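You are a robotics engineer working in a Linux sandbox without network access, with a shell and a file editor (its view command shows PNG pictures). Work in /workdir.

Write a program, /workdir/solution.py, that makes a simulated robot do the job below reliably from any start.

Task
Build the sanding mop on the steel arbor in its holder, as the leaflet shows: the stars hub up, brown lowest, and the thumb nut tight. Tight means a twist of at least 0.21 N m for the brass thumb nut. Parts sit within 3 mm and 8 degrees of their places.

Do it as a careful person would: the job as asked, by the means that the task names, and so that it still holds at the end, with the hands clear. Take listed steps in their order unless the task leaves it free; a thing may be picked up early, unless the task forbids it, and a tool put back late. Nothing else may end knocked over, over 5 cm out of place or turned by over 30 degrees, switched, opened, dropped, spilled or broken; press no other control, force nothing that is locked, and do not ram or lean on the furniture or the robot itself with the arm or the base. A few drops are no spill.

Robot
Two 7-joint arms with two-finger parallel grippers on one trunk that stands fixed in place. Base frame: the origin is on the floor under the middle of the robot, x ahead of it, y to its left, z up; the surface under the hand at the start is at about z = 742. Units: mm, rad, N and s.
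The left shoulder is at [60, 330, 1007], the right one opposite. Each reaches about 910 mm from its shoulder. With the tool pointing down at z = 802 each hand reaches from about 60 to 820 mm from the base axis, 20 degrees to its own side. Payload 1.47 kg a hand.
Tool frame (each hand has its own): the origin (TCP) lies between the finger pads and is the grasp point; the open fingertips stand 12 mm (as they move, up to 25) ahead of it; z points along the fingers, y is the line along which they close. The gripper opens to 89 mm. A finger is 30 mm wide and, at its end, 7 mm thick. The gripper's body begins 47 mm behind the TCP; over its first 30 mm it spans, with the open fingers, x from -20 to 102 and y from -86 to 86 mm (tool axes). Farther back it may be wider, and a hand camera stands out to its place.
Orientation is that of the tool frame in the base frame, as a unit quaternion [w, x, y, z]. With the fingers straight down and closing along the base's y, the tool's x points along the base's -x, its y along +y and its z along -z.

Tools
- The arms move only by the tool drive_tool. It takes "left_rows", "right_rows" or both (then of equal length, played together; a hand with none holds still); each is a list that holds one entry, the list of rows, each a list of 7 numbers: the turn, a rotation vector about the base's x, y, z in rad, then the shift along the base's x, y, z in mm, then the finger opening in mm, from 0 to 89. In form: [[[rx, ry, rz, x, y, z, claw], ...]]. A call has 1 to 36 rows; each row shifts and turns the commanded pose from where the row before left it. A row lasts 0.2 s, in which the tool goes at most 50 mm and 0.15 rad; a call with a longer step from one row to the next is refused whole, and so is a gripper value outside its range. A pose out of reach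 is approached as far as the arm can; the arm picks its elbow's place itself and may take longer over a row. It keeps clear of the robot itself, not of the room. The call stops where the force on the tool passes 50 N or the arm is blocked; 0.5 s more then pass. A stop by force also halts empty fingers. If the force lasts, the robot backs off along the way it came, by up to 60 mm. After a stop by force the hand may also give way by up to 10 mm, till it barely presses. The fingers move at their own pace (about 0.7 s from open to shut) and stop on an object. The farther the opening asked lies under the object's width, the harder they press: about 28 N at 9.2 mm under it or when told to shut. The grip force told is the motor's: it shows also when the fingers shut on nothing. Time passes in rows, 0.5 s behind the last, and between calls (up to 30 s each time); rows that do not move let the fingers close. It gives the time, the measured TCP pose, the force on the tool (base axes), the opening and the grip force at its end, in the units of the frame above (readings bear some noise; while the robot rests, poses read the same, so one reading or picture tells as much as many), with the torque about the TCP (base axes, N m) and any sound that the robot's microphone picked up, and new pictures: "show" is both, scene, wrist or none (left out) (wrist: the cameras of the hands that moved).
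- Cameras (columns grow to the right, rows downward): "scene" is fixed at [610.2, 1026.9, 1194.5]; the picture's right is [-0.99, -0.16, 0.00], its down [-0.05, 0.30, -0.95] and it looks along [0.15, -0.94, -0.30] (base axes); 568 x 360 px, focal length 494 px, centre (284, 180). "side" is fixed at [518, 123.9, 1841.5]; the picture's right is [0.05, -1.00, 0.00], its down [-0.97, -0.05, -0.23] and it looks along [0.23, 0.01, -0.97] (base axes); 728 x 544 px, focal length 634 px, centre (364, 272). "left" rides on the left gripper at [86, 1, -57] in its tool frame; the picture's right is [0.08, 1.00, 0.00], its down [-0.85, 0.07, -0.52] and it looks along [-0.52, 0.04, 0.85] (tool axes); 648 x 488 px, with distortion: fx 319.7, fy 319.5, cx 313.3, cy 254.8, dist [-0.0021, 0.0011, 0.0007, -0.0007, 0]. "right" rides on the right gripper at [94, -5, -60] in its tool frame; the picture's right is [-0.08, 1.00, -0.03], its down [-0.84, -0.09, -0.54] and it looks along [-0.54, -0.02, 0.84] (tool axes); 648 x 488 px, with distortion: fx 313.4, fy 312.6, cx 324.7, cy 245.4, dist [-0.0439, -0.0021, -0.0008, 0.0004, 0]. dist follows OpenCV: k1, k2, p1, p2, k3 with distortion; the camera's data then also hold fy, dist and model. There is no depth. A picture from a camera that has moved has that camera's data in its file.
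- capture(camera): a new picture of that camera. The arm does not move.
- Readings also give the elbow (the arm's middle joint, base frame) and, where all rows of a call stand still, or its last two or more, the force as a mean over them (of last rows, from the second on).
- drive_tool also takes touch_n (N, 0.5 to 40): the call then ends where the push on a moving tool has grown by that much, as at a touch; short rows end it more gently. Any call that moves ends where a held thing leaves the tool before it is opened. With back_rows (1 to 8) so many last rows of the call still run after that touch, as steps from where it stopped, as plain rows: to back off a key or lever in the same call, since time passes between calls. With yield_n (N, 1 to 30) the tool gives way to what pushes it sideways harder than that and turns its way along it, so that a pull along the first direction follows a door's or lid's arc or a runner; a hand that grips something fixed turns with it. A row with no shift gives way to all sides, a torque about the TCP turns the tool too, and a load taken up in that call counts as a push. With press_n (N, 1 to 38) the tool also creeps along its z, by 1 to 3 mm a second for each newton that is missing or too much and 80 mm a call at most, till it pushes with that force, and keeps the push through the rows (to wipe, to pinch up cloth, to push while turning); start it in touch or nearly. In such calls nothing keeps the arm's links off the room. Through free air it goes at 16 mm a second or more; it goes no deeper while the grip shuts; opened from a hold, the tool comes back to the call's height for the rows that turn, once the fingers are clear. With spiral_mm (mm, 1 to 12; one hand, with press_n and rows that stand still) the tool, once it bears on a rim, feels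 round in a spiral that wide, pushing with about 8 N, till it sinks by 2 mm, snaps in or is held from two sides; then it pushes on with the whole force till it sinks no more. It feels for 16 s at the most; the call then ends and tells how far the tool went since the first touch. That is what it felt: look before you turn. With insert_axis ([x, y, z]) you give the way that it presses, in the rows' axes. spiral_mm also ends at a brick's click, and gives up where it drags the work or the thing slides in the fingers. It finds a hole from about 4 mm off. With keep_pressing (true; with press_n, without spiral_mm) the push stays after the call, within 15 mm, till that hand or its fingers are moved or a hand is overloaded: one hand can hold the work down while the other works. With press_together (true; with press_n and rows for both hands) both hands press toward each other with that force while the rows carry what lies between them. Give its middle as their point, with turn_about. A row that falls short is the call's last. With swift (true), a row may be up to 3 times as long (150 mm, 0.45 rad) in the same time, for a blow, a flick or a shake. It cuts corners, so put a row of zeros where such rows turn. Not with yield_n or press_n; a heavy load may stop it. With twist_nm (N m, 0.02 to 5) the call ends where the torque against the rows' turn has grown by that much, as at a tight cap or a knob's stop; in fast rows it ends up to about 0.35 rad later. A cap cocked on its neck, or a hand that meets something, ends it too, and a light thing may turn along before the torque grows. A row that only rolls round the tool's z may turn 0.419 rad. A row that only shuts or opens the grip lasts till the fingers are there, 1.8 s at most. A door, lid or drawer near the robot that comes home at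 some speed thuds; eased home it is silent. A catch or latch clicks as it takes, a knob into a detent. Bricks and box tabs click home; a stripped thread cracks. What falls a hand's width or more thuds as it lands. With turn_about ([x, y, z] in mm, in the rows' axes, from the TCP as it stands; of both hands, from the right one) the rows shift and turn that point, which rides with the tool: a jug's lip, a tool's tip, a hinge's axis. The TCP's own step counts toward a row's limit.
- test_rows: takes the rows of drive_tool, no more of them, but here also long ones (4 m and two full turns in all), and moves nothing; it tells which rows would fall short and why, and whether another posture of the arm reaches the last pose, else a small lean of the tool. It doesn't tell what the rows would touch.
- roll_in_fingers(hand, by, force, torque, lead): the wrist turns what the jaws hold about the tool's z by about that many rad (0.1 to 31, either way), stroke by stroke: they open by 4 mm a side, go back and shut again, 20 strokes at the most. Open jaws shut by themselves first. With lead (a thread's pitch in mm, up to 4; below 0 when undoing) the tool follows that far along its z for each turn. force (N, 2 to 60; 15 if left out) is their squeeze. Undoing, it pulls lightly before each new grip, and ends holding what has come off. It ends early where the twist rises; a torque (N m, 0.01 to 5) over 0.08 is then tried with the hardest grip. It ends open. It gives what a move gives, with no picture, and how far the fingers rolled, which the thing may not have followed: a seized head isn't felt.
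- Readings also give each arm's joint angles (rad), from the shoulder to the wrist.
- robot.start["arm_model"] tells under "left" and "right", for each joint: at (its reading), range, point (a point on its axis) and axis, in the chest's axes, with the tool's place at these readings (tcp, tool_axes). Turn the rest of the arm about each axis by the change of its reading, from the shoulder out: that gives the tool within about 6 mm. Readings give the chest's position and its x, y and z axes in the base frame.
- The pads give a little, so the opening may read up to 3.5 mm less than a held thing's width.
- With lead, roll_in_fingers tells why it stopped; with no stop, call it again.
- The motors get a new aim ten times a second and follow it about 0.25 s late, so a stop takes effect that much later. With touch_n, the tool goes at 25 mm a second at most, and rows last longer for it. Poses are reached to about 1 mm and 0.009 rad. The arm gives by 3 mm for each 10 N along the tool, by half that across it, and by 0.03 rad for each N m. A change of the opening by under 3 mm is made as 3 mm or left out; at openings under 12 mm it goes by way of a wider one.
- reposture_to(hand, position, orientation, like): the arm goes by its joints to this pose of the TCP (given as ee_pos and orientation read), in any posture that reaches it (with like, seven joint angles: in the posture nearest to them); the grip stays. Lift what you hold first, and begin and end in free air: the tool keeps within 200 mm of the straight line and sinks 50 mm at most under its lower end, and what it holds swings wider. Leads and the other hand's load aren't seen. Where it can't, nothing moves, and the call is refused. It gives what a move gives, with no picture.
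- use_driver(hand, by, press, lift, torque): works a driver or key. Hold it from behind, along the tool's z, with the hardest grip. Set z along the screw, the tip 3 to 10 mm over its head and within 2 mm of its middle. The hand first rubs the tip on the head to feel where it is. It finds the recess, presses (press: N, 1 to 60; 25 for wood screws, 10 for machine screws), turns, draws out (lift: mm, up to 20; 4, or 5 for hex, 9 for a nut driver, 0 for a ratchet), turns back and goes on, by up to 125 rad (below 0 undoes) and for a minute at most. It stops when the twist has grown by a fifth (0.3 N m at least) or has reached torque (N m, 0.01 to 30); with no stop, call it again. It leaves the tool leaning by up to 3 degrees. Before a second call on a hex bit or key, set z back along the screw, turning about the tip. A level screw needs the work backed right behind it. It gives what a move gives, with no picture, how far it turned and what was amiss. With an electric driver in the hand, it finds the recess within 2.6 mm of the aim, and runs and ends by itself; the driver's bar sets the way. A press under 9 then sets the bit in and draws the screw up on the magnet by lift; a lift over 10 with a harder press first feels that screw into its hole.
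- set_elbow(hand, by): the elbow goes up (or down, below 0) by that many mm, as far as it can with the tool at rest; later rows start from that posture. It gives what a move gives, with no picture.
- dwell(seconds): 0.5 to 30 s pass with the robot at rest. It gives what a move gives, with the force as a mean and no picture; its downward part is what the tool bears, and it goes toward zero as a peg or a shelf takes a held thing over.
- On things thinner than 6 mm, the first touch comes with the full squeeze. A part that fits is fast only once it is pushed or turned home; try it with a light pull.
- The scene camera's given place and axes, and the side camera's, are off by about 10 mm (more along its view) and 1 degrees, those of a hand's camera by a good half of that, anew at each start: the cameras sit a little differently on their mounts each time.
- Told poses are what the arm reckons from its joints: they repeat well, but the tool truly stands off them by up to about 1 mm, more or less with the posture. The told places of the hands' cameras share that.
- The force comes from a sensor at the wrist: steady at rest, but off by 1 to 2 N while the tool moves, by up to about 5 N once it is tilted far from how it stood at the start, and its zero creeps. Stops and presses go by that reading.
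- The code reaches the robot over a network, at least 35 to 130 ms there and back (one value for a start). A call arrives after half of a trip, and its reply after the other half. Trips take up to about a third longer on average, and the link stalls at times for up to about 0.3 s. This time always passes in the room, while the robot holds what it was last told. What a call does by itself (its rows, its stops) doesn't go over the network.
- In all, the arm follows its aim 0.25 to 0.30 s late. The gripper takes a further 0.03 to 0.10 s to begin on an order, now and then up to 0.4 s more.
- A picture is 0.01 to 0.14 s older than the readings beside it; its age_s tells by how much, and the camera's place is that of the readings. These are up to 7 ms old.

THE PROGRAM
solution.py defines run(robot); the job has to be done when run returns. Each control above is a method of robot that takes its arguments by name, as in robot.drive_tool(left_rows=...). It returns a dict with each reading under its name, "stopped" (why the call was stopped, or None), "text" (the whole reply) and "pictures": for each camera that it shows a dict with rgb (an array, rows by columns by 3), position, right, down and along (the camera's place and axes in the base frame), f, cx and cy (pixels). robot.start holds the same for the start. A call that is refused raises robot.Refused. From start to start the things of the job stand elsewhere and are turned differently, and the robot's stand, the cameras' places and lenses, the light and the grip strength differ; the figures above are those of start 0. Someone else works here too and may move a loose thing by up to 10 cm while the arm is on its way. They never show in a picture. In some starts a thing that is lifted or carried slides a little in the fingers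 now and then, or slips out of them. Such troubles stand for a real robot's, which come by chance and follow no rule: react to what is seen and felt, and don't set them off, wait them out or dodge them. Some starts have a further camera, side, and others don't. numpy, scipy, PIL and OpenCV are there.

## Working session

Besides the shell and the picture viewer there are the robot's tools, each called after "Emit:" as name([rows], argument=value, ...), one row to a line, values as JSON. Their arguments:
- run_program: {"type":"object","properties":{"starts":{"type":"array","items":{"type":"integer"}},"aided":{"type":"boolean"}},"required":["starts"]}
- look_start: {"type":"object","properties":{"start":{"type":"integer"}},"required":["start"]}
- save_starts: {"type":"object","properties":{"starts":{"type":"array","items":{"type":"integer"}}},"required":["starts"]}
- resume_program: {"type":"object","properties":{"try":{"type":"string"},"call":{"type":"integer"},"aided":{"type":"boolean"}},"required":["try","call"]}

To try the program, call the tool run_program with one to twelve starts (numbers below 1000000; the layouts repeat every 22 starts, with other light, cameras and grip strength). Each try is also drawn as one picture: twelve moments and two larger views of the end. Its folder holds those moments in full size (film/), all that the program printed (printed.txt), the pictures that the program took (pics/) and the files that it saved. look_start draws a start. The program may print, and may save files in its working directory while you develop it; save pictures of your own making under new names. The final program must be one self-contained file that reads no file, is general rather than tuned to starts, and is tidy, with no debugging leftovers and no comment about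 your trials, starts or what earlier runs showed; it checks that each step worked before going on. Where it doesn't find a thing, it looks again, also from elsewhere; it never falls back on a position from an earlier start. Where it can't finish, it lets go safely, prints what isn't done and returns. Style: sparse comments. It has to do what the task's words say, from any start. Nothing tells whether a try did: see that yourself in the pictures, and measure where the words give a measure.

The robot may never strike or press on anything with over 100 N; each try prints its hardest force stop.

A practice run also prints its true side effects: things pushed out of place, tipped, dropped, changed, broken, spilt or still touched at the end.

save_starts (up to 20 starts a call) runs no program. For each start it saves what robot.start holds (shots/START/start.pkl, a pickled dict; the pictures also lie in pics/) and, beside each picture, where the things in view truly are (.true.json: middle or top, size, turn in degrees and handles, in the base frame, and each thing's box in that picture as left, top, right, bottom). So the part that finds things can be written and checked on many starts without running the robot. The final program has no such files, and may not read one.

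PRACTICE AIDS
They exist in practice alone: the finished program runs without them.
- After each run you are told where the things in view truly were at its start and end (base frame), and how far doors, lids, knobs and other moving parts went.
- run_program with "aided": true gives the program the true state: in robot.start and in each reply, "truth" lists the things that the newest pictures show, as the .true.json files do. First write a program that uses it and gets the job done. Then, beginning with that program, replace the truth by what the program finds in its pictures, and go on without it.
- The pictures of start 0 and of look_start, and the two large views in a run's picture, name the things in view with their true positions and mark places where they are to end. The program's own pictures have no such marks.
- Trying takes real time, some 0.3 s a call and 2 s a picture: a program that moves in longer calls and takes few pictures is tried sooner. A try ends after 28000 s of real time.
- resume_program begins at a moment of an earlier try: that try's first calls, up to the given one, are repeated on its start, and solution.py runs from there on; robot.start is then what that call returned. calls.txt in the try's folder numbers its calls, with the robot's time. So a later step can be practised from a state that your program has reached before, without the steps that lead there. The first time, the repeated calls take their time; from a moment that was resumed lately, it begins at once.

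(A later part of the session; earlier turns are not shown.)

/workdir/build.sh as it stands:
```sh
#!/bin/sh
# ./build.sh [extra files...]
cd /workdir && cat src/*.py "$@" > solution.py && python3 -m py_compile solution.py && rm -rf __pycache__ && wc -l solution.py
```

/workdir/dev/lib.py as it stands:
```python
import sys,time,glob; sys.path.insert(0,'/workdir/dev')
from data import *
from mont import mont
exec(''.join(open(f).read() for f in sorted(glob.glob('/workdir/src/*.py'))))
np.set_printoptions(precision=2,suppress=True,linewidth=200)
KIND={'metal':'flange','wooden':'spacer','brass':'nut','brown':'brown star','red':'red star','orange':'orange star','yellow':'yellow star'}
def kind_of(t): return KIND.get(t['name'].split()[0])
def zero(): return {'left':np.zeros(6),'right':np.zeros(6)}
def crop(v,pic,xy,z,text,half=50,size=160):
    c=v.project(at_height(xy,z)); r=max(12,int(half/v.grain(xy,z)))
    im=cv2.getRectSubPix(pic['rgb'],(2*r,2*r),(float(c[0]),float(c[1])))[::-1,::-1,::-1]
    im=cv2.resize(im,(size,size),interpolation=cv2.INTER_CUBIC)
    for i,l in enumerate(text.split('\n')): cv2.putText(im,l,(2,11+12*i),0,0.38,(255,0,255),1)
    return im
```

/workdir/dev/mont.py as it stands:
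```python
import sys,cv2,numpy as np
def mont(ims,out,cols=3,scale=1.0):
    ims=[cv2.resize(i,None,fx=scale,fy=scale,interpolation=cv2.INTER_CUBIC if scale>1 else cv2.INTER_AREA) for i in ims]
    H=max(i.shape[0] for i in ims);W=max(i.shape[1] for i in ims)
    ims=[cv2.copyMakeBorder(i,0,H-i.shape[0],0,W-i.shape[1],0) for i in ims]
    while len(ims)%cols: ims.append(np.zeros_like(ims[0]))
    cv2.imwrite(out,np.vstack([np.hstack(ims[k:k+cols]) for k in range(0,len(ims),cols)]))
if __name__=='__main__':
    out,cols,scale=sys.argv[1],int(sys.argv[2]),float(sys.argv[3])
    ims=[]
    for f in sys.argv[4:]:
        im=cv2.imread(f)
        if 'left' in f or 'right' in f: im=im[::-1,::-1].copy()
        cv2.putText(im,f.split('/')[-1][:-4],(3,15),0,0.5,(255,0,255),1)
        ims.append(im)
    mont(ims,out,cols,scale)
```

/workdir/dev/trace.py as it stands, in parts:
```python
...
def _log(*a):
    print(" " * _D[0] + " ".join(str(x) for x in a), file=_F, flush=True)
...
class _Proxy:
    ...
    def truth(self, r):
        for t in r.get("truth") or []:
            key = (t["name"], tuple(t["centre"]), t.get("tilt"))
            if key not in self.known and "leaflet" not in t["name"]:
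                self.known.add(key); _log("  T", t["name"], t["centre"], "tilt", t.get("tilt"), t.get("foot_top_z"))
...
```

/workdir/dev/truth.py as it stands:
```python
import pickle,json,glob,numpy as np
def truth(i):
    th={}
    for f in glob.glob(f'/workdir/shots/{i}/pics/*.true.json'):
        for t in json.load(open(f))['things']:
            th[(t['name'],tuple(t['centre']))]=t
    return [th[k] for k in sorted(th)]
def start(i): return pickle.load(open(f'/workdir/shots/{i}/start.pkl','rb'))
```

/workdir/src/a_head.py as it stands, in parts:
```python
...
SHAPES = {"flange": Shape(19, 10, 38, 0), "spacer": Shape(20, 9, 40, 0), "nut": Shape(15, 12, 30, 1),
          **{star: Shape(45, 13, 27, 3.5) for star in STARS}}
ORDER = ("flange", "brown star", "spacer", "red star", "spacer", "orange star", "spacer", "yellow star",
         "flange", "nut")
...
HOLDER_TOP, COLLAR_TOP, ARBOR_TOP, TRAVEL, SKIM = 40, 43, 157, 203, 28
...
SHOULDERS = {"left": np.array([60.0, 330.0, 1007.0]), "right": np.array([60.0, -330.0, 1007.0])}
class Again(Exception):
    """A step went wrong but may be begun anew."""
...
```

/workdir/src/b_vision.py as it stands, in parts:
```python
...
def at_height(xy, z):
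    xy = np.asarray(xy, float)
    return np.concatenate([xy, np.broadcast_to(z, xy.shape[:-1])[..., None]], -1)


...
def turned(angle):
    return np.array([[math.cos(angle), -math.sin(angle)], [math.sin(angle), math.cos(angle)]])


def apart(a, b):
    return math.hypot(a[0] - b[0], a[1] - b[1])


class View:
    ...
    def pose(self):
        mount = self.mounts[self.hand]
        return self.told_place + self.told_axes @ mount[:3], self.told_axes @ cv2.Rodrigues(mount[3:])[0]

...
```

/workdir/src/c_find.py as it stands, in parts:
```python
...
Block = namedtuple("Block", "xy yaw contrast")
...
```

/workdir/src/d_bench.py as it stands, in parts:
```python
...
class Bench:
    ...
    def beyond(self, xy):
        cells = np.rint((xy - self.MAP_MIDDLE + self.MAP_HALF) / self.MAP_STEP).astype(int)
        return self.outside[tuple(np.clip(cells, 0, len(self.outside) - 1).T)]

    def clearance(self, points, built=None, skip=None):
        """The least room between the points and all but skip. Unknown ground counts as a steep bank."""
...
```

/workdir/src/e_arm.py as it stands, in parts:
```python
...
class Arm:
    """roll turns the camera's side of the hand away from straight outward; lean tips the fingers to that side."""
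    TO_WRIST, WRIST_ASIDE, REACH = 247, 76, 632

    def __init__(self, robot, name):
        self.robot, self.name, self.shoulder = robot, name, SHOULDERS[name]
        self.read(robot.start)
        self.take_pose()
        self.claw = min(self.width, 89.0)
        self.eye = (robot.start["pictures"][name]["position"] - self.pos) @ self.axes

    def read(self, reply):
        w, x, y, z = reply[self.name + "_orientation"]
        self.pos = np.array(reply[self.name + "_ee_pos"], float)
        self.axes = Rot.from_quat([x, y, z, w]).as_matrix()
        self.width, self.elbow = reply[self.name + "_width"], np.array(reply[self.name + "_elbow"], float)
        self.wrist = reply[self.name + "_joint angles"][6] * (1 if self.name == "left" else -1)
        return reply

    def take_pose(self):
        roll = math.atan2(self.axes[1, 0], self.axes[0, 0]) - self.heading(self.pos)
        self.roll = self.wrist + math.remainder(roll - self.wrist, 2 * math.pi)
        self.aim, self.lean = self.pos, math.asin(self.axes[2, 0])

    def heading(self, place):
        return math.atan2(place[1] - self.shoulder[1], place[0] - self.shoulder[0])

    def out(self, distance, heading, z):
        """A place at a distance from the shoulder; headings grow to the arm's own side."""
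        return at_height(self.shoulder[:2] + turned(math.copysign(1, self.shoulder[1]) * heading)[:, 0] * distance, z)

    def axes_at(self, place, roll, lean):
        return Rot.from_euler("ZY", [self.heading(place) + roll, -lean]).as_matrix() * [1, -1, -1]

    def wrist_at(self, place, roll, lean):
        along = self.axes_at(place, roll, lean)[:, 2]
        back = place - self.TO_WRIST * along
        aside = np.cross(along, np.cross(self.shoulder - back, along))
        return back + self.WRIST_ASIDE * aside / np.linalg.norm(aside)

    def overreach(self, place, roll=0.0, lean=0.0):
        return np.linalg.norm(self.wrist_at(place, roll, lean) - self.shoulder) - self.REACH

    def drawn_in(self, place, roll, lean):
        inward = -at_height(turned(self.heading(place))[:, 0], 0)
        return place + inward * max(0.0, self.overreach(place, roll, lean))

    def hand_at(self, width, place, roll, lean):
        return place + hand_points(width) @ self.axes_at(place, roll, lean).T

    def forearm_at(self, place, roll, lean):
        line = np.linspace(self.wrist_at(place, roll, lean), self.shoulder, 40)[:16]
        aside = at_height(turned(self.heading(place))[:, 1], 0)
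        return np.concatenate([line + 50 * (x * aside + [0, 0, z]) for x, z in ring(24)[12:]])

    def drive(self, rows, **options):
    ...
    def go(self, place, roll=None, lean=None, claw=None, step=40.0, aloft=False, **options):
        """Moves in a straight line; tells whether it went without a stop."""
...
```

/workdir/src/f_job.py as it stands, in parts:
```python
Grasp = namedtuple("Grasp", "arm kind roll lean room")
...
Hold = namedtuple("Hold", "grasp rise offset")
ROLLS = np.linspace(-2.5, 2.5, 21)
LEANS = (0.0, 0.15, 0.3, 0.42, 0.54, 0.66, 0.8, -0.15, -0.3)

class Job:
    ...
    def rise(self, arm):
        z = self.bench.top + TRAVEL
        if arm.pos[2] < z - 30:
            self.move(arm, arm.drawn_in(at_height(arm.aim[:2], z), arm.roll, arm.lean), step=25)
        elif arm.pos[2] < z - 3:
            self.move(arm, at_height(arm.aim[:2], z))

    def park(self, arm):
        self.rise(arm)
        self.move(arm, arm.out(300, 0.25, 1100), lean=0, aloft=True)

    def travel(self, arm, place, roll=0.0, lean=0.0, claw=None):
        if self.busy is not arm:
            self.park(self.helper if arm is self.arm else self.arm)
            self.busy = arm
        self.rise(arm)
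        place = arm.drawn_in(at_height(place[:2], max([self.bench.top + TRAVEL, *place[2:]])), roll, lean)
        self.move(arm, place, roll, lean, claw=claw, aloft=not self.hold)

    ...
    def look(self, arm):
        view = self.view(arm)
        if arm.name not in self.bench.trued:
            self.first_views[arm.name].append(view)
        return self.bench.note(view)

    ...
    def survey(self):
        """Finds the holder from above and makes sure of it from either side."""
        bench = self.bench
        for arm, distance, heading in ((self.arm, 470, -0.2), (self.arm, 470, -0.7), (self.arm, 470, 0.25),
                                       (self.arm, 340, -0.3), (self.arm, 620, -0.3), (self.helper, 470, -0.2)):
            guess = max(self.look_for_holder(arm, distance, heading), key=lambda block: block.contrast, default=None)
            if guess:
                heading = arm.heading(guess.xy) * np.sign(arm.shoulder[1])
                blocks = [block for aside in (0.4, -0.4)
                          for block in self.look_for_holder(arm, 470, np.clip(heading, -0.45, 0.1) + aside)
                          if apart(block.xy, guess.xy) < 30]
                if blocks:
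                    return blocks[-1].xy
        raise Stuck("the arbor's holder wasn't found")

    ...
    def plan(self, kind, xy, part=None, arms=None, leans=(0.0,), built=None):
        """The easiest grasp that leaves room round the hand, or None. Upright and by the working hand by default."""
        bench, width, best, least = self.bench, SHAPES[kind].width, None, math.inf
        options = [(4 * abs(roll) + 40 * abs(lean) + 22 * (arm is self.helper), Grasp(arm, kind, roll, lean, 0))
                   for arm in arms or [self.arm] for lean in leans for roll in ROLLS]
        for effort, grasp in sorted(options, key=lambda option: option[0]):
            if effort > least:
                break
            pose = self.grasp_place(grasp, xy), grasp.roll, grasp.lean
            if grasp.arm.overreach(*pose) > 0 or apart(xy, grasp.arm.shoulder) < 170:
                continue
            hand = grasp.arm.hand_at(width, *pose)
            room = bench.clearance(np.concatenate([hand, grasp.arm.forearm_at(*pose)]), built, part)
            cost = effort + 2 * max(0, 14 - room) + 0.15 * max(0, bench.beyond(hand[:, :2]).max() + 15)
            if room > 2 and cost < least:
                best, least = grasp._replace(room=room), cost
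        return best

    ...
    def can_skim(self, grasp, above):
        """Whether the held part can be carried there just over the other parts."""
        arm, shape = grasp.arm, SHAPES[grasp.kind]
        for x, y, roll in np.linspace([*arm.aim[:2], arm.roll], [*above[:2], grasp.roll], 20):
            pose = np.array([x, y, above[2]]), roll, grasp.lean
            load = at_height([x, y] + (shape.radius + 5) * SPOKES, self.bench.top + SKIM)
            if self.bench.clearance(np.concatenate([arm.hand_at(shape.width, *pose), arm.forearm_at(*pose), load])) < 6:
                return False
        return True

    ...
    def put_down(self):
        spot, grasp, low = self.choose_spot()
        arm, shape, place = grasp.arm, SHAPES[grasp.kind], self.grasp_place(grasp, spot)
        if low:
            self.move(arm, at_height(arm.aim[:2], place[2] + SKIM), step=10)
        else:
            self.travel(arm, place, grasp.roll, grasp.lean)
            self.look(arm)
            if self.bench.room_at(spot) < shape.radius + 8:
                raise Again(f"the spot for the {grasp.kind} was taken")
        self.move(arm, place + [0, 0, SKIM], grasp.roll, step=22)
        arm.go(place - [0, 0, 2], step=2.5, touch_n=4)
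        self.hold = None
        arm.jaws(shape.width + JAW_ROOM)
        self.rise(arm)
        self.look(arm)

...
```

```bash
cd /workdir && f() { grep -v -e capture -e true_cam runs/010_start$1/log.txt | cut -c1-200 | grep -B$3 -A$4 -e "$2" ; }; echo 44; f 44 'orange star slipped' 5 26; echo; f 44 'flange slipped' 5 6; echo 8; f 8 'nut slipped' 4 3; f 8 'true hold' 8 10
```

```text
44
   #131 l 201.5 d [0. 0. 0.] c 17  -> [698.8, 330.2, 768.6] F [-0.3, 0.1, 0.3] w 26.5 23.9 j7 -0.8 el 45 
     T orange sanding star [699.0, 331.0, 746.0] tilt 0 [739.0, 752.0]
   = offset_in_hand orange star 29.14 -> [0.04 0.35] 
 > thread 5 (wall 208)
  #133 l 203.4 d [  0.    0.  173.7] c 17  -> [698.4, 329.6, 923.8] F [-0.1, -0.2, -0.4] w 16.7 0.1 j7 -0.9 el 36 heard: thud | stopped in row 7 (left hand): the held thing left the tool; the commande
  !! thread Again the orange star slipped out of the fingers
 > sees_on_stack 5 (wall 210)
  #134 l 204.2 d [ 0.   0.  18.7] c 17  -> [698.6, 329.0, 942.2] F [-0.3, 0.0, -0.5] w 16.7 0.2 j7 -0.9 el 34 
  #135 l 206.0 d [ -91.7 -155.6    0.1] c 51  -> [606.4, 175.2, 941.9] F [0.1, 0.0, 0.0] w 50.8 0.1 j7 0.1 el 26 
 = sees_on_stack -> False 
> fit 5 (wall 212)
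 > take orange star (wall 212)
  > look_down left 470 -0.20 (wall 212)
   #137 l 207.9 d [-86.   62.3 187.8] c 89  -> [520.3, 237.3, 1130.3] F [0.1, -0.8, 0.0] w 88.8 0.0 j7 -0.1 el -35 
   = note . -> {or[699, 330] ye[528, 310] fl[807, -95] nu[608, 24] sp[378, 187]} 
  > pick <orange star [699.29 330.4 ] n1> G(left r-1.00 l0.00 room41.6) (wall 215)
   #139 l 210.6 d [ 178.8   93.5 -187.7] c 41  -> [699.1, 330.2, 942.6] F [0.1, 0.0, 0.6] w 41.3 0.1 j7 -1.0 el 9 
   = note . -> {or[699, 330] ye[528, 310]} 
   #141 l 212.9 d [  -0.2   -0.2 -133.1] c 41  -> [699.3, 329.9, 809.9] F [0.3, -0.8, 0.4] w 41.3 0.0 j7 -1.0 el 12 
     T orange sanding star [699.0, 254.0, 746.0] tilt 0 [739.0, 752.0]
     T orange sanding star [699.0, 249.0, 746.0] tilt 0 [739.0, 752.0]
   = note . -> {or[699, 250]} 
   !! pick Again the orange star wasn't where it had been seen
> fit 5 (wall 219)
 > take orange star (wall 219)
  > pick <orange star [698.98 249.88] n1> G(left r0.25 l0.00 room19.1) (wall 219)
   #143 l 215.2 d [  0.    0.  132.8] c 41  -> [699.0, 330.5, 943.2] F [-0.4, 0.2, -0.1] w 41.3 0.2 j7 -1.0 el 9 
     T orange sanding star [699.0, 235.0, 746.0] tilt 0 [739.0, 752.0]
   #144 l 218.2 d [ -0.1 -80.3  -0.3] c 41  -> [699.3, 250.9, 943.1] F [-0.1, 0.0, 0.0] w 41.3 0.0 j7 0.2 el -5 
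   = note . -> {or[700, 234] ye[528, 310] nu[608, 23] sp[377, 186]} 
   !! pick Again the orange star wasn't where it had been seen
> fit 5 (wall 223)

  > put_down (wall 357)
   #214 r 320.4 d [ 0.   0.  28.2] c 28  -> [805.6, -95.0, 796.8] F [0.5, 0.3, -0.5] w 37.5 23.8 j7 0.2 el -44 
     T metal flange [807.0, -95.0, 773.0] tilt 1 [768.0, 779.0]
   #215 r 322.2 d [-334.7  192.9   -0. ] c 28  -> [689.6, -28.0, 796.8] F [0.6, 0.3, -0.5] w 28.1 0.1 j7 0.4 el -66 stopped in row 7 (right hand): the held thing left the tool; the commanded pose is n
     T metal flange [727.0, -58.0, 744.0] tilt 0 [739.0, 749.0]
   !! put_down Again the flange slipped out of the fingers
> fit 8 (wall 360)
 > take flange (wall 360)
  > look_down left 470 -0.20 (wall 360)
   #216 r 324.0 d [  0.    0.  145.7] c 28  -> [689.1, -28.1, 942.5] F [0.5, 0.2, -0.7] w 28.1 0.0 j7 0.3 el -59 
   #217 r 327.4 d [-338.7 -376.2  157.5] c 28  -> [350.5, -404.2, 1100.4] F [-0.1, 0.5, 0.0] w 28.1 0.0 j7 -0.1 el 49 
   #218 l 330.2 d [ 169.9 -167.2   29.9] c 89  -> [520.4, 237.1, 1130.3] F [0.0, -0.8, 0.7] w 88.8 0.1 j7 -0.0 el -3 
8
  #197 l 302.9 d [  0.    0.  176.2] c 20  -> [359.0, 301.2, 945.8] F [-0.1, -0.1, -0.8] w 29.2 24.1 j7 -0.3 el -103 
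    T brass thumb nut [359.0, 301.0, 925.0] tilt 0 [919.0, 931.0]
  #198 l 304.4 d [220.7  -7.7   0.1] c 20  -> [517.9, 294.8, 945.7] F [0.5, -0.1, -0.1] w 20.1 0.1 j7 -0.0 el -2 heard: thud | stopped in row 5 (left hand): the held thing left the tool; the commanded
    T brass thumb nut [462.0, 294.0, 749.0] tilt 0 [743.0, 755.0]
  !! thread Again the nut slipped out of the fingers
 > sees_on_stack 9 (wall 367)
  #199 l 305.6 d [61.9 -1.3  0.3] c 54  -> [580.0, 293.7, 946.1] F [-0.1, 0.1, -0.4] w 54.1 0.0 j7 0.1 el 38 
 = sees_on_stack -> False 
   = note . -> {sp[696, 387] sp[535, 444] nu[359, 301]} 
   #100 l 161.1 d [  -0.1    0.2 -133.4] c 54  -> [696.4, 386.8, 812.9] F [0.4, 0.2, 0.0] w 53.6 0.0 j7 1.1 el 36 
   = note . -> {sp[697, 387] sp[536, 444]} 
   #102 l 163.9 d [  0.2   0.1 -44.9] c 54 {'touch_n': 5} -> [696.5, 387.3, 767.6] F [0.1, -0.5, -0.3] w 53.6 0.0 j7 1.1 el 36 
     T wooden spacer [744.0, 474.0, 747.0] tilt 0 [743.0, 752.0]
   #103 l 164.9 d [0. 0. 0.] c 30  -> [696.5, 387.3, 767.8] F [0.2, -0.3, 0.1] w 29.6 0.2 j7 1.1 el 36 
   = offset_in_hand spacer 24.77 -> [-1.16 -0.74] 
   #105 l 166.3 d [0. 0. 0.] c 54  -> [696.5, 387.3, 767.8] F [0.2, -0.2, -0.1] w 53.6 0.0 j7 1.1 el 36 
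   !! pick Again the fingers didn't get a true hold of the spacer
> fit 4 (wall 174)
 > take spacer (wall 174)
  > pick <spacer [696.51 386.72] n12> G(left r1.00 l0.00 room35.5) (wall 174)
   #106 l 168.5 d [  0.    0.  178.2] c 54  -> [696.4, 386.5, 945.6] F [0.4, -0.1, -0.9] w 53.6 0.0 j7 1.1 el 28 
   #107 l 169.3 d [ 0.  -0.2  0.2] c 54  -> [696.6, 386.5, 945.9] F [0.3, -0.1, -0.1] w 53.6 0.1 j7 1.1 el 28 
   = note . -> {sp[535, 444] sp[744, 474] nu[359, 301]} 
   !! pick Again the spacer wasn't where it had been seen
> fit 4 (wall 176)
 > take spacer (wall 176)
  > pick <spacer [534.95 443.62] n8> G(left r0.00 l0.00 room33.1) (wall 176)
```

```bash
cd /workdir && grep -h 'fingers rolled' runs/010_start*/log.txt | sed 's/.*fingers rolled/rolled/' | cut -c1-260 | head -12; grep -h -o ' el -\?[0-9]*' runs/010_start*/log.txt | awk '{print int($2/20)*20}' | sort -n | uniq -c
```

```text
rolled: 19.024 | strokes: 7
rolled: 15.708 | strokes: 6
rolled: 3.299 | strokes: 4 | stopped: the twist at the wrist rose to the torque asked for
rolled: 19.024 | strokes: 7
rolled: 15.359 | strokes: 6
rolled: 4.084 | strokes: 4 | stopped: the twist at the wrist rose to the torque asked for
rolled: 19.024 | strokes: 7
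rolled: 15.359 | strokes: 6
rolled: 3.7 | strokes: 4 | stopped: the twist at the wrist rose to the torque asked for
rolled: 18.675 | strokes: 7
rolled: 15.708 | strokes: 6
rolled: 3.595 | strokes: 5 | stopped: the twist at the wrist rose to the torque asked for
      1 -180
      1 -160
      2 -120
      5 -100
      7 -80
     17 -60
     37 -40
     41 -20
    562 0
    682 20
    290 40
     70 60
     25 80
     12 100
      3 120
      3 140
      4 260
```

```bash
cd /workdir && for d in runs/010_start*; do echo "== $d"; grep -v -e '  T ' -e capture -e '= note' -e true_cam $d/log.txt | awk '/> pick/{p=$0} /G\(/{ if ($0 !~ /left r[-0-9.]* l0.00/) print substr($0,1,100)} { if (match($0,/ el -?[0-9]+/)) { e=substr($0,RSTART+4,RLENGTH-4)+0; if (e>95||e<-95) print "      ", substr($0,1,150)} }' | sed 's/F \[[^]]*\]//; s/{[^}]*}//'; done
```

```text
== runs/010_start10
         #2 r 3.1 d [ -84.7 -247.7   31.2] c 89  -> [349.7, -404.8, 1100.6]  w 88.8 0.0 j7 -2.2 el -162 
        #14 l 27.2 d [ 0.  -0.3  0.3] c 89  -> [566.1, 80.9, 944.9]  w 88.8 0.1 j7 -1.7 el 96 
  > pick <spacer [711.73 -76.52] n7> G(left r0.25 l0.30 room17.0) (wall 216)
== runs/010_start12
  > pick <spacer [589.91 352.58] n7> G(left r0.00 l0.80 room6.2) (wall 80)
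          #59 l 103.4 d [-58.6 -55.6  -0.1] c 30  -> [516.5, 297.1, 790.0]  w 39.2 22.9 j7 0.3 el 140 
          #60 l 106.6 d [  0.3  -0.5 -30. ] c 30  -> [517.1, 296.5, 763.3]  w 39.2 23.8 j7 0.1 el 154 stopped in row 12 (left 
          #61 l 107.6 d [0. 0. 0.] c 54  -> [517.1, 296.5, 763.3]  w 53.9 0.1 j7 0.1 el 154 
== runs/010_start14
        #14 l 32.2 d [0.1 0.5 0.1] c 89  -> [633.8, 409.9, 939.3]  w 88.8 0.1 j7 -1.7 el 104 
  > pick <red star [800.58 656.21] n2> G(left r0.00 l0.54 room91.3) (wall 112)
  > pick <nut [589.27 342.45] n1> G(left r-2.00 l-0.30 room9.2) (wall 356)
== runs/010_start15
== runs/010_start19
          #21 l 41.1 d [  -0.    -0.3 -132.7] c 52  -> [648.9, 102.5, 800.4]  w 52.1 0.0 j7 0.6 el 99 
          #23 l 43.9 d [ -0.1   0.1 -44.8] c 52  -> [649.2, 102.8, 755.6]  w 52.1 0.1 j7 0.6 el 104 
          #24 l 44.8 d [0. 0. 0.] c 28  -> [649.3, 102.8, 756.0]  w 37.9 25.6 j7 0.6 el 104 
          #35 l 61.3 d [-199.7 -249.6   -0.3] c 41  -> [535.8, -0.5, 933.8]  w 40.8 0.1 j7 0.4 el 106 
          #37 l 63.8 d [  -0.1   -0.2 -133. ] c 41  -> [535.0, -1.0, 800.5]  w 40.8 0.0 j7 0.4 el 124 
          #39 l 66.4 d [  0.1   0.3 -40.4] c 41  -> [535.2, -1.7, 759.7]  w 40.8 0.0 j7 0.5 el 129 
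          #40 l 67.4 d [0. 0. 0.] c 17  -> [535.5, -1.3, 761.0]  w 26.9 23.9 j7 0.5 el 129 
         #42 l 69.5 d [  0.    0.  173.4] c 17  -> [535.4, -1.4, 933.7]  w 26.9 24.4 j7 0.3 el 106 
  > pick <spacer [852.15 274.74] n6> G(left r0.25 l0.42 room6.9) (wall 81)
          #60 l 101.0 d [   0.3   -0.1 -145.7] c 30  -> [599.5, 174.1, 787.8]  w 39.1 23.9 j7 0.9 el 97 
          #68 l 112.5 d [  -0.1    0.2 -132.9] c 54  -> [600.5, 173.3, 800.6]  w 54.5 0.1 j7 0.4 el 105 
          #70 l 115.2 d [ -0.2   0.1 -44.5] c 54  -> [600.9, 173.1, 756.4]  w 54.5 0.1 j7 0.4 el 109 
          #71 l 116.7 d [0. 0. 0.] c 30  -> [600.5, 173.3, 756.4]  w 39.1 27.1 j7 0.4 el 109 
  > pick <red star [805.55 -84.8 ] n3> G(left r0.00 l0.80 room98.0) (wall 138)
          #89 l 143.5 d [-199.2  217.8    0.4] c 17  -> [598.2, 137.3, 792.6]  w 26.9 24.8 j7 -0.8 el 276 
          #90 l 147.3 d [  0.    0.1 -30.2] c 17  -> [599.0, 137.8, 764.1]  w 26.9 23.9 j7 -0.8 el 275 stopped in row 13 (lef
          #91 l 148.2 d [0. 0. 0.] c 41  -> [598.9, 137.7, 764.2]  w 40.8 0.1 j7 -0.8 el 274 
          #92 l 150.2 d [  0.    0.  170.2] c 41  -> [598.5, 138.0, 934.2]  w 40.8 0.1 j7 -0.7 el 270 
  > pick <orange star [813.9  366.56] n14> G(left r0.00 l0.30 room18.8) (wall 252)
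  > pick <yellow star [760.15 492.21] n16> G(left r0.00 l0.15 room117.0) (wall 359)
  > pick <flange [835.3  110.53] n10> G(left r0.00 l0.54 room15.4) (wall 424)
== runs/010_start2
          #33 l 62.2 d [  -0.3    0.  -133.1] c 52  -> [671.4, 259.1, 812.8]  w 51.6 0.1 j7 -0.6 el 100 
          #35 l 65.3 d [ -0.2   0.1 -45.2] c 52  -> [671.8, 260.0, 766.6]  w 51.6 0.1 j7 -0.6 el 105 
          #36 l 66.6 d [0. 0. 0.] c 28  -> [671.6, 259.7, 767.6]  w 37.6 24.3 j7 -0.6 el 105 
          #57 l 98.6 d [-180.    74.4   -0. ] c 17  -> [379.8, 382.1, 944.6]  w 26.8 25.7 j7 -0.3 el -100 
== runs/010_start20
  > pick <spacer [763.59 -25.17] n7> G(left r0.00 l0.42 room14.0) (wall 218)
== runs/010_start21
  > pick <red star [686.46 660.08] n5> G(left r0.00 l0.15 room46.5) (wall 107)
  > pick <nut [778.97  60.2 ] n3> G(left r0.00 l0.30 room93.7) (wall 372)
== runs/010_start44
         #1 r 2.8 d [ -15.4 -264.9   -0.1] c 89  -> [351.2, -403.4, 1100.0]  w 88.8 0.1 j7 -2.2 el -137 
  > pick <brown star [722.89  50.42] n10> G(left r0.00 l0.15 room39.1) (wall 70)
  > pick <flange [807.11 -95.29] n5> G(right r0.00 l0.42 room60.3) (wall 332)
           #197 r 292.7 d [ 68.6 376.7  30. ] c 89  -> [419.3, -28.2, 1130.0]  w 88.8 0.0 j7 -0.4 el 102 
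  > pick <flange [726.92 -58.53] n1> G(left r0.00 l0.30 room69.7) (wall 365)
== runs/010_start7
         #1 r 3.0 d [ -21.8 -281.1   24.1] c 89  -> [351.3, -403.5, 1099.9]  w 88.7 0.0 j7 -2.2 el -128 
  > pick <orange star [ 683.42 -115.08] n7> G(left r-0.25 l0.30 room39.3) (wall 178)
  > pick <spacer [ 630.25 -212.02] n8> G(left r0.00 l0.42 room83.6) (wall 236)
  > pick <spacer [480.6   55.64] n1> G(left r-2.25 l-0.15 room9.8) (wall 260)
== runs/010_start8
          #190 l 294.2 d [-219.4    8.     0.2] c 44  -> [358.9, 301.0, 945.7]  w 44.0 0.0 j7 -0.3 el -100 
         #197 l 302.9 d [  0.    0.  176.2] c 20  -> [359.0, 301.2, 945.8]  w 29.2 24.1 j7 -0.3 el -103 
== runs/010_start9
         #1 r 1.5 d [0 0 0] c 0  -> [448.1, -430.6, 1150.1]  w 88.8 0.1 j7 -3.0 el -116 
         #2 r 2.5 d [0 0 0] c 0  -> [448.1, -430.2, 1150.4]  w 88.8 0.1 j7 -3.0 el -117 
         #3 r 3.7 d [-97.   26.3 -51. ] c 89  -> [350.7, -403.9, 1100.0]  w 88.8 0.0 j7 -2.8 el -199 
  > pick <red star [788.93 478.61] n8> G(left r0.00 l0.15 room33.3) (wall 112)
  > pick <flange [772.66 389.29] n13> G(left r0.50 l0.15 room38.1) (wall 318)
```

```bash
cd /workdir && cat dev/data.py; python3 - <<'E'
import sys; sys.path.insert(0,'dev')
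from lib import *
import os
tilts={}
for s in sorted(map(int,os.listdir('shots'))):
    for t in truth(s):
        tilts.setdefault((t['name'],t.get('tilt')),[]).append(s)
for k,v in sorted(tilts.items(),key=str): print(k,len(v))
E
```

```text
import pickle,glob,json,os,numpy as np,cv2
from truth import *
def runlog(d):
    L=pickle.load(open(d+'/log.pkl','rb'))
    for e in L:
        e['pic']['rgb']=cv2.imdecode(e['pic']['rgb'],1)
        yield e
RUNS=sorted(glob.glob('/workdir/runs/00[67]_*'))
def table_of(d): return truth(int(d.split('start')[1]))[0]['foot_top_z'][0]
def allviews(starts=True,cams=('left','right')):
    for d in RUNS:
        T=table_of(d)
        for k,e in enumerate(runlog(d)): yield f"{d.split('_')[-1]}/{k} {e['tag']}",e['pic'],T,e['truth']
    if starts:
      for i in sorted(int(x) for x in os.listdir('/workdir/shots')):
        s=start(i);T=truth(i)[0]['foot_top_z'][0]
        for c in cams: yield f'shot{i} {c}',s['pictures'][c],T,json.load(open(f'/workdir/shots/{i}/pics/000_{c}.true.json'))['things']
def proj(p,X):
    d=np.array(X,float)-p['position'];x=d@p['right']/(d@p['along']);y=d@p['down']/(d@p['along'])
    k1,k2,p1,p2,_=p.get('dist',[0]*5);r=x*x+y*y;s=1+k1*r+k2*r*r
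    return np.stack([p['cx']+p['f']*(x*s+2*p1*x*y+p2*(r+2*x*x)),p['cy']+p.get('fy',p['f'])*(y*s+p1*(r+2*y*y)+2*p2*x*y)],-1)
('brass thumb nut', 0) 60
('brown sanding star', 0) 60
('metal flange', 0) 120
('orange sanding star', 0) 60
('red sanding star', 0) 60
('steel arbor', 0) 51
('wooden spacer', 0) 180
('yellow sanding star', 0) 60
```

```bash
cd /workdir && python3 - <<'E'
import re
p='src/e_arm.py'; s=open(p).read()
s=s.replace('''    TO_WRIST, WRIST_ASIDE, REACH = 247, 76, 632
''','''    UPPER_ARM, FOREARM, FOREARM_KINK, TO_WRIST, WRIST_ASIDE, REACH = 298, 351, 0.222, 247, 76, 632
''')
s=s.replace('''    def drawn_in(self''','''    def wrist_angles(self, place, roll, lean):
        """How far the wrist is bent and twisted with the elbow up."""
        way = self.wrist_at(place, roll, lean) - self.shoulder
        span, flat = np.linalg.norm(way), np.linalg.norm(way[:2])
        at_wrist = math.acos(min(1, (self.FOREARM ** 2 + span ** 2 - self.UPPER_ARM ** 2) / (2 * self.FOREARM * span)))
        pitch = math.atan2(way[2], flat) - at_wrist - self.FOREARM_KINK
        x, y, z = at_height(way[:2] / flat * math.cos(pitch), math.sin(pitch)) @ self.axes_at(place, roll, lean)
        return math.acos(z), math.atan2(y, x)

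    def drawn_in(self''')
open(p,'w').write(s)
E
cat > dev/x_roll.py <<'E'

def _build(self):
    a = self.arm
    self.park(self.helper); self.busy = a
    def show(tag, *pose):
        ok = a.go(*pose, step=22)
        r = self.robot.dwell(seconds=0.5)
        print(tag, ok, np.round(r["left_joint angles"], 2), "model", np.round(a.wrist_angles(*pose), 2), "el", round((a.elbow - a.shoulder)[:2] @ turned(a.heading(a.pos))[:, 1]), "miss", round(np.linalg.norm(a.pos - pose[0]), 1),
              round(Rot.from_matrix(a.axes @ a.axes_at(*pose).T).magnitude(), 3))
    H = -0.55
    self.travel(a, a.out(500, H, 950))
    for d in (500, 380, 660):
      for roll in (2.5, 2.75, 2.9, -2.9):
        show(f"d{d} roll{roll}", a.out(d, H, 830), roll, 0)
      self.travel(a, a.out(500, H, 950))
    for r0, lean, far, r1 in ((0, .8, 840, 1.0), (.25, .8, 840, 1.0), (-.25, .8, 840, -1.0), (0, .54, 810, 1.0), (0, .54, 810, -.75), (0, .3, 770, .75)):
        self.travel(a, a.out(far, H, 950), r0, lean)
        show(f"far l{lean} r{r0}", a.out(far, H, 830), r0, lean)
        show(f"  near r{r1}", a.out(560, H, 830), r1, lean)
        show(f"  up", a.out(560, H, 950), r1, lean)
        show(f"  upright", a.out(560, H, 950), 0, 0)
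Job.build = _build
E
./build.sh dev/x_roll.py; python3 - <<'E'
import sys; sys.path.insert(0,'/workdir/dev')
from lib import *
for t in truth(12): print(t['name'],t['centre'])
E
```

```text
1031 solution.py
brass thumb nut [592.0, 216.0, 740.0]
brown sanding star [660.0, 562.0, 740.0]
metal flange [458.0, 355.0, 739.0]
metal flange [707.0, 450.0, 739.0]
orange sanding star [768.0, 665.0, 740.0]
red sanding star [698.0, 82.0, 740.0]
steel arbor [658.0, 365.0, 815.0]
wooden spacer [523.0, 480.0, 738.0]
wooden spacer [590.0, 353.0, 738.0]
wooden spacer [711.0, 258.0, 738.0]
yellow sanding star [397.0, 263.0, 740.0]
```

Emit:
run_program(starts=[12], aided=true)

```text
start 12: the program ran to its end; ended at 193 s after 98 calls; force stops 0; side effects: none; picture: runs/011_start12/film.png
truly, at the start (base frame, mm): metal flange middle [458.0, 355.0, 739.0], turned 109.0 degrees; brown sanding star middle [660.0, 562.0, 740.0], turned -92.0 degrees; wooden spacer middle [590.0, 353.0, 738.0], turned -137.0 degrees; red sanding star middle [698.0, 82.0, 740.0], turned -99.0 degrees; wooden spacer middle [711.0, 258.0, 738.0], turned 157.0 degrees; orange sanding star middle [768.0, 665.0, 740.0], turned -25.0 degrees; wooden spacer middle [523.0, 480.0, 738.0], turned -111.0 degrees; yellow sanding star middle [397.0, 263.0, 740.0], turned -99.0 degrees; metal flange middle [707.0, 450.0, 739.0], turned 103.0 degrees; brass thumb nut middle [592.0, 216.0, 740.0], turned 107.0 degrees; steel arbor middle [658.0, 365.0, 815.0], turned -91.0 degrees
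truly, at the end (base frame, mm): metal flange middle [458.0, 355.0, 739.0], turned 109.0 degrees; brown sanding star middle [660.0, 562.0, 740.0], turned -92.0 degrees; wooden spacer middle [590.0, 353.0, 738.0], turned -137.0 degrees; red sanding star middle [698.0, 82.0, 740.0], turned -99.0 degrees; wooden spacer middle [711.0, 258.0, 738.0], turned 157.0 degrees; orange sanding star middle [768.0, 665.0, 740.0], turned -25.0 degrees; wooden spacer middle [523.0, 480.0, 738.0], turned -111.0 degrees; yellow sanding star middle [397.0, 263.0, 740.0], turned -99.0 degrees; metal flange middle [707.0, 450.0, 739.0], turned 103.0 degrees; brass thumb nut middle [592.0, 216.0, 740.0], turned 107.0 degrees; steel arbor middle [658.0, 365.0, 815.0], turned -91.0 degrees
  0.73  1.26 -0.63  1.17 -2.59] model [ 1.07 -2.9 ] el 82 miss 1.3 0.007
far l0.8 r0 True [ 0.4   1.15  0.21  1.04 -0.51  0.18  0.33] model [0.14 0.  ] el 31 miss 0.5 0.003
  near r1.0 True [ 1.75  0.76 -1.08  2.16 -0.35  0.36  1.64] model [0.79 2.39] el -187 miss 1.3 0.006
  up True [ 1.94  0.52 -1.31  2.1  -0.42  0.61  1.52] model [0.91 2.05] el -146 miss 0.8 0.003
  upright True [ 1.16  0.39 -0.72  1.68  0.28  1.16 -0.18] model [1.14 0.  ] el -56 miss 0.8 0.003
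far l0.8 r0.25 True [ 0.92  1.25 -0.62  1.    0.6   0.27  0.1 ] model [0.28 1.02] el -77 miss 1.0 0.008
  near r1.0 True [ 1.96  1.19 -1.27  2.12  0.72  0.46  0.89] model [0.79 2.39] el -266 miss 1.1 0.007
  up True [ 2.06  1.09 -1.54  2.09  0.57  0.65  0.83] model [0.91 2.05] el -257 miss 1.2 0.007
  upright True [ 1.41  0.55 -1.08  1.66  0.51  1.24 -0.33] model [1.14 0.  ] el -101 miss 1.2 0.006
far l0.8 r-0.25 True [ 0.43  1.15  0.22  1.02  0.28  0.23 -0.61] model [ 0.28 -1.02] el 25 miss 1.3 0.005
  near r-1.0 True [-0.68  0.8   1.11  2.16  0.22  0.35 -1.56] model [ 0.79 -2.39] el 197 miss 0.8 0.01
  up True [-0.87  0.58  1.35  2.1   0.32  0.59 -1.44] model [ 0.91 -2.05] el 160 miss 1.4 0.006
  upright True [-0.08  0.4   0.75  1.69 -0.3   1.17  0.2 ] model [1.14 0.  ] el 59 miss 1.2 0.006
far l0.54 r0 True [ 0.28  1.13  0.51  0.99 -0.69  0.6   0.31] model [0.52 0.  ] el 52 miss 0.3 0.004
  near r1.0 True [ 0.65  0.39  0.02  2.04 -0.89  0.66  1.83] model [0.65 1.96] el -17 miss 1.1 0.008
  up True [ 0.63  0.18  0.08  1.97 -0.68  0.88  1.58] model [0.86 1.66] el -13 miss 1.0 0.004
  upright True [ 0.36  0.32  0.21  1.68 -0.06  1.14  0.04] model [1.14 0.  ] el 15 miss 0.7 0.013
far l0.54 r0 True [ 0.48  1.07  0.13  1.02 -0.19  0.52  0.1 ] model [0.52 0.  ] el 14 miss 0.8 0.007
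  near r-0.75 True [-0.54  0.61  1.    2.21 -0.2   0.26 -0.83] model [ 0.47 -1.89] el 149 miss 0.6 0.007
  up True [-0.84  0.44  1.36  2.12 -0.04  0.56 -0.84] model [ 0.68 -1.45] el 122 miss 0.3 0.004
  upright True [-0.15  0.43  0.84  1.68 -0.35  1.19  0.23] model [1.14 0.  ] el 69 miss 0.8 0.004
far l0.3 r0 True [ 0.32  1.1   0.48  0.92 -0.52  0.91  0.2 ] model [ 0.86 -0.  ] el 40 miss 0.6 0.006
  near r0.75 True [ 0.32  0.38  0.29  2.04 -0.59  0.6   1.25] model [0.54 1.21] el 20 miss 0.8 0.007
  up True [ 0.28  0.19  0.36  1.94 -0.38  0.86  1.06] model [0.83 1.04] el 10 miss 1.1 0.007
  upright True [ 0.16  0.35  0.46  1.69 -0.17  1.15  0.1 ] model [1.14 0.  ] el 33 miss 0.9 0.011
The mop is built and its nut is tight.
```

```bash
cd /workdir && head -12 runs/011_start12/printed.txt
```

```text
d500 roll2.5 True [ 0.4   0.29  0.16  2.1  -0.07  0.75  2.55] model [0.75 2.5 ] el 12 miss 0.6 0.005
d500 roll2.75 True [ 0.43  0.29  0.12  2.1  -0.05  0.76  2.78] model [0.75 2.75] el 9 miss 0.5 0.002
d500 roll2.9 True [ 0.45  0.29  0.1   2.1  -0.04  0.75  2.92] model [0.75 2.9 ] el 8 miss 0.3 0.004
d500 roll-2.9 True [-0.41  0.53  1.03  2.07 -0.6   0.88 -2.48] model [ 0.75 -2.9 ] el 115 miss 0.3 0.004
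d380 roll2.5 True [ 0.27 -0.06  0.28  2.55  0.02  0.64  2.48] model [0.65 2.5 ] el -5 miss 1.6 0.003
d380 roll2.75 True [ 0.26 -0.06  0.29  2.55  0.02  0.65  2.73] model [0.65 2.75] el -5 miss 0.7 0.002
d380 roll2.9 True [ 0.26 -0.06  0.3   2.55  0.03  0.65  2.88] model [0.65 2.9 ] el -5 miss 0.8 0.006
d380 roll-2.9 True [ 0.45 -0.06  0.1   2.56  0.01  0.64 -2.9 ] model [ 0.65 -2.9 ] el -2 miss 0.7 0.005
d660 roll2.5 True [ 0.68  0.81 -0.19  1.27  0.15  1.08  2.42] model [1.07 2.5 ] el -21 miss 1.4 0.005
d660 roll2.75 True [ 0.7   0.81 -0.23  1.27  0.19  1.08  2.65] model [1.07 2.75] el -26 miss 0.2 0.001
d660 roll2.9 True [ 0.72  0.82 -0.26  1.27  0.22  1.08  2.79] model [1.07 2.9 ] el -29 miss 0.7 0.004
d660 roll-2.9 True [ 0.1   0.93  0.73  1.26 -0.63  1.17 -2.59] model [ 1.07 -2.9 ] el 82 miss 1.3 0.007
```

```bash
cd /workdir && python3 - <<'E'
p='src/f_job.py'; s=open(p).read()
s=s.replace('''ROLLS = np.linspace(-2.5, 2.5, 21)
LEANS = (0.0, 0.15, 0.3, 0.42, 0.54, 0.66, 0.8, -0.15, -0.3)''','''ROLLS = np.linspace(-2.88, 2.88, 25)
LEANS = (0.0, 0.15, 0.3, 0.42, 0.54, 0.66, 0.8, 0.95, -0.15, -0.3, -0.42)''')
s=s.replace('''            if grasp.arm.overreach(*pose) > 0 or apart(xy, grasp.arm.shoulder) < 170:
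                continue
''','''            bend, twist = grasp.arm.wrist_angles(*pose)
            if grasp.arm.overreach(*pose) > 0 or abs(twist) > 2.9 or apart(xy, grasp.arm.shoulder) < 170:
                continue
''')
s=s.replace('''            cost = effort + 2 * max(0, 14 - room) + 0.15 * max(0, bench.beyond(hand[:, :2]).max() + 15)
''','''            risks = 14 - room, bench.beyond(hand[:, :2]).max() + 15, 0.5 - bend
            cost = effort + np.maximum(risks, 0) @ [2, 0.15, 20]
''')
open(p,'w').write(s)
E
cat > dev/t_cover.py <<'E'
from lib import *
class R: pass
def job_for(s):
    r=R(); r.start=start(s); j=Job(r); b=j.bench
    b.top=742; b.outside=np.full(b.clear.shape,-200.0)
    return j
if __name__=='__main__':
  j=job_for(12); b=j.bench
  for arbor in ([560,250],[700,250]):
    b.arbor=np.array(arbor,float); b.holder=Block(b.arbor,0.2,1)
    rows={}
    for kind,built in (('flange',0),('spacer',2),('spacer',6),('nut',9),('yellow star',7)):
        b.built=built; t=time.time()
        for dx in np.arange(130,-131,-20):
            line=''
            for dy in np.arange(130,-131,-20):
                xy=b.arbor+[dx,dy]
                q=np.abs(np.array([dx,dy])@turned(0.2))-40
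                if np.linalg.norm(np.maximum(q,0))<SHAPES[kind].radius: line+=' '; continue
                g=j.plan(kind,xy) or j.plan(kind,xy,None,[j.arm,j.helper],LEANS)
                line+='X' if not g else 'R' if g.arm is j.helper else '.' if not g.lean else '-' if g.lean<0 else str(int(g.lean*10))
            rows.setdefault(dx,[]).append(line)
    print(arbor)
    for dx in rows: print(' | '.join(rows[dx]))
E
cd dev && time python3 t_cover.py
```

```text
[560, 250]
.............. | .............. | .............. | .............. | ..............
.............. | .............. | .............. | .............. | ..............
.............. | .............. | .....----..... | .....----..... | .....--- .....
.............. | .............. | ...----X---... | ...----X---... | ...        ...
....      .... | ....      .... | ...-      -... | ...--    --... | ...        ...
....      .... | ....      .... | ..--      --.. | ..--      --.. | ..         -..
....      .... | ....      .... | ..-8      --.. | ..-9      --.. | ..-        -..
....      .... | ....      .... | ..--      --.. | ..--      9-.. | ..-        -..
....      .... | ....      .... | ..--      --.. | ..--      --.. | ..-         ..
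....      .... | ....      .... | ...-      -... | ...--    --... | ...        ...
.............. | .............. | ...---R----... | ...---R----... | ...        ...
.............. | .............. | .....----..... | .....----..... | ..... ---.....
.............. | .............. | .............. | .............. | ..............
.............. | .............. | .............. | .............. | ..............
[700, 250]
33333333444444 | 33333333444444 | 33333333X44444 | 3333456XX65444 | 3333353X664444
33333333333334 | 33333333333334 | 33338XXXX33334 | 33334XXXXX4334 | 333349XXXX3334
11111111111333 | 11111XXXX11333 | 1119XXXXXXX333 | 1118XXXXXX8433 | 1118XXXX X6433
11111XXXX11111 | 1111XXXXXX1111 | 1118XXXXXXX911 | 1114XXXXXXX911 | 111        811
....      .111 | ....      .111 | ...-      X-11 | ...-X    X6-11 | ...        -11
....      .... | ....      .... | ..--      X-.. | ..--      X-.. | ..         -..
....      .... | ....      .... | ..-8      --.. | ..-9      X-.. | ..-        -..
....      .... | ....      .... | ..--      --.. | ..--      R-.. | ..-        -..
....      .... | ....      .... | ..--      --.. | ..--      --.. | ..-         ..
....      .... | ....      .... | ...-      -... | ...--    --... | ...        ...
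.............. | .............. | ...---R----... | ...---R----... | ...        ...
.............. | .............. | .....----..... | .....----..... | ..... ---.....
.............. | .............. | .............. | .............. | ..............
.............. | .............. | .............. | .............. | ..............
real	0m45.511s
user	0m44.984s
sys	0m0.115s
```

```bash
cd /workdir && python3 - <<'E'
p='src/f_job.py'; s=open(p).read()
s=s.replace('''        options = [(4 * abs(roll) + 40 * abs(lean) + 22 * (arm is self.helper), Grasp(arm, kind, roll, lean, 0))
                   for arm in arms or [self.arm] for lean in leans for roll in ROLLS]''','''        options = [(4 * abs(roll - 0.1 * arm.side) + 40 * abs(lean) + 22 * (arm is self.helper),
                    Grasp(arm, kind, roll, lean, 0)) for arm in arms or [self.arm] for lean in leans for roll in ROLLS]''')
s=s.replace('''arm.heading(guess.xy) * np.sign(arm.shoulder[1])''','''arm.heading(guess.xy) * arm.side''')
s=s.replace('''            if self.bench.clearance(np.concatenate([arm.hand_at(shape.width, *pose), arm.forearm_at(*pose), load])) < 6:
                return False
''','''            room = self.bench.clearance(np.concatenate([arm.hand_at(shape.width, *pose), arm.forearm_at(*pose), load]))
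            if room < 6 or arm.wrist_angles(*pose)[0] < 0.45:
                return False
''')
s=s.replace('''        else:
            self.travel(arm, place, grasp.roll, grasp.lean)
            self.look(arm)
''','''        else:
            if grasp.lean > 0.3:
                # Leaning less on the way keeps the wrist from straightening, which swings the elbow out.
                self.travel(arm, at_height(spot, self.bench.top + TRAVEL + 25), grasp.roll, 0.3)
            self.travel(arm, place, grasp.roll, grasp.lean)
            self.look(arm)
''')
open(p,'w').write(s)
p='src/e_arm.py'; s=open(p).read()
s=s.replace('''        self.robot, self.name, self.shoulder = robot, name, SHOULDERS[name]
''','''        self.robot, self.name, self.shoulder, self.side = robot, name, SHOULDERS[name], np.sign(SHOULDERS[name][1])
''')
s=s.replace('''[6] * (1 if self.name == "left" else -1)''','''[6] * self.side''')
s=s.replace('''turned(math.copysign(1, self.shoulder[1]) * heading)''','''turned(self.side * heading)''')
open(p,'w').write(s)
E
cat > dev/drop.py <<'E'

# ---- practice: let each part fall once on its way to the arbor ----
_rng = np.random.default_rng()
_thread = Job.thread; _dropped = set()
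def _thread_drop(self, index):
    if index in _dropped: return _thread(self, index)
    _dropped.add(index)
    a, kind = self.arm, ORDER[index]
    rng = np.random.default_rng(int(abs(self.robot.start["left_ee_pos"][0]) * 10) + index)
    self.rise(a)
    way = self.bench.arbor - a.aim[:2]; n = math.ceil(np.linalg.norm(way) / 40)
    k = int(rng.integers(max(0, n - 4), n + 1))
    rows = [[0, 0, 0, *(way / n * (i < n)), 0, a.claw if i < k else SHAPES[kind].width + 12] for i in range(n + 2)]
    a.drive(rows); a.take_pose(); self.hold = None
    self.robot.dwell(seconds=2)
    seen = {}
    for cam in self.robot.start["pictures"]:
        if cam != "right":
            for t in self.robot.capture(camera=cam)["truth"]: seen[(t["name"], tuple(t["centre"]))] = t
    _log("DROP", index, kind, f"row {k}/{n}", [(np.round(np.array(t["centre"]) - at_height(self.bench.arbor, self.bench.top)).tolist(), t["tilt"]) for t in seen.values() if kind.split()[0] in t["name"]])
    raise Again("dropped")
Job.thread = _thread_drop
Job.tighten = lambda self: None
E
./build.sh dev/trace.py dev/drop.py
```

```text
1103 solution.py
```

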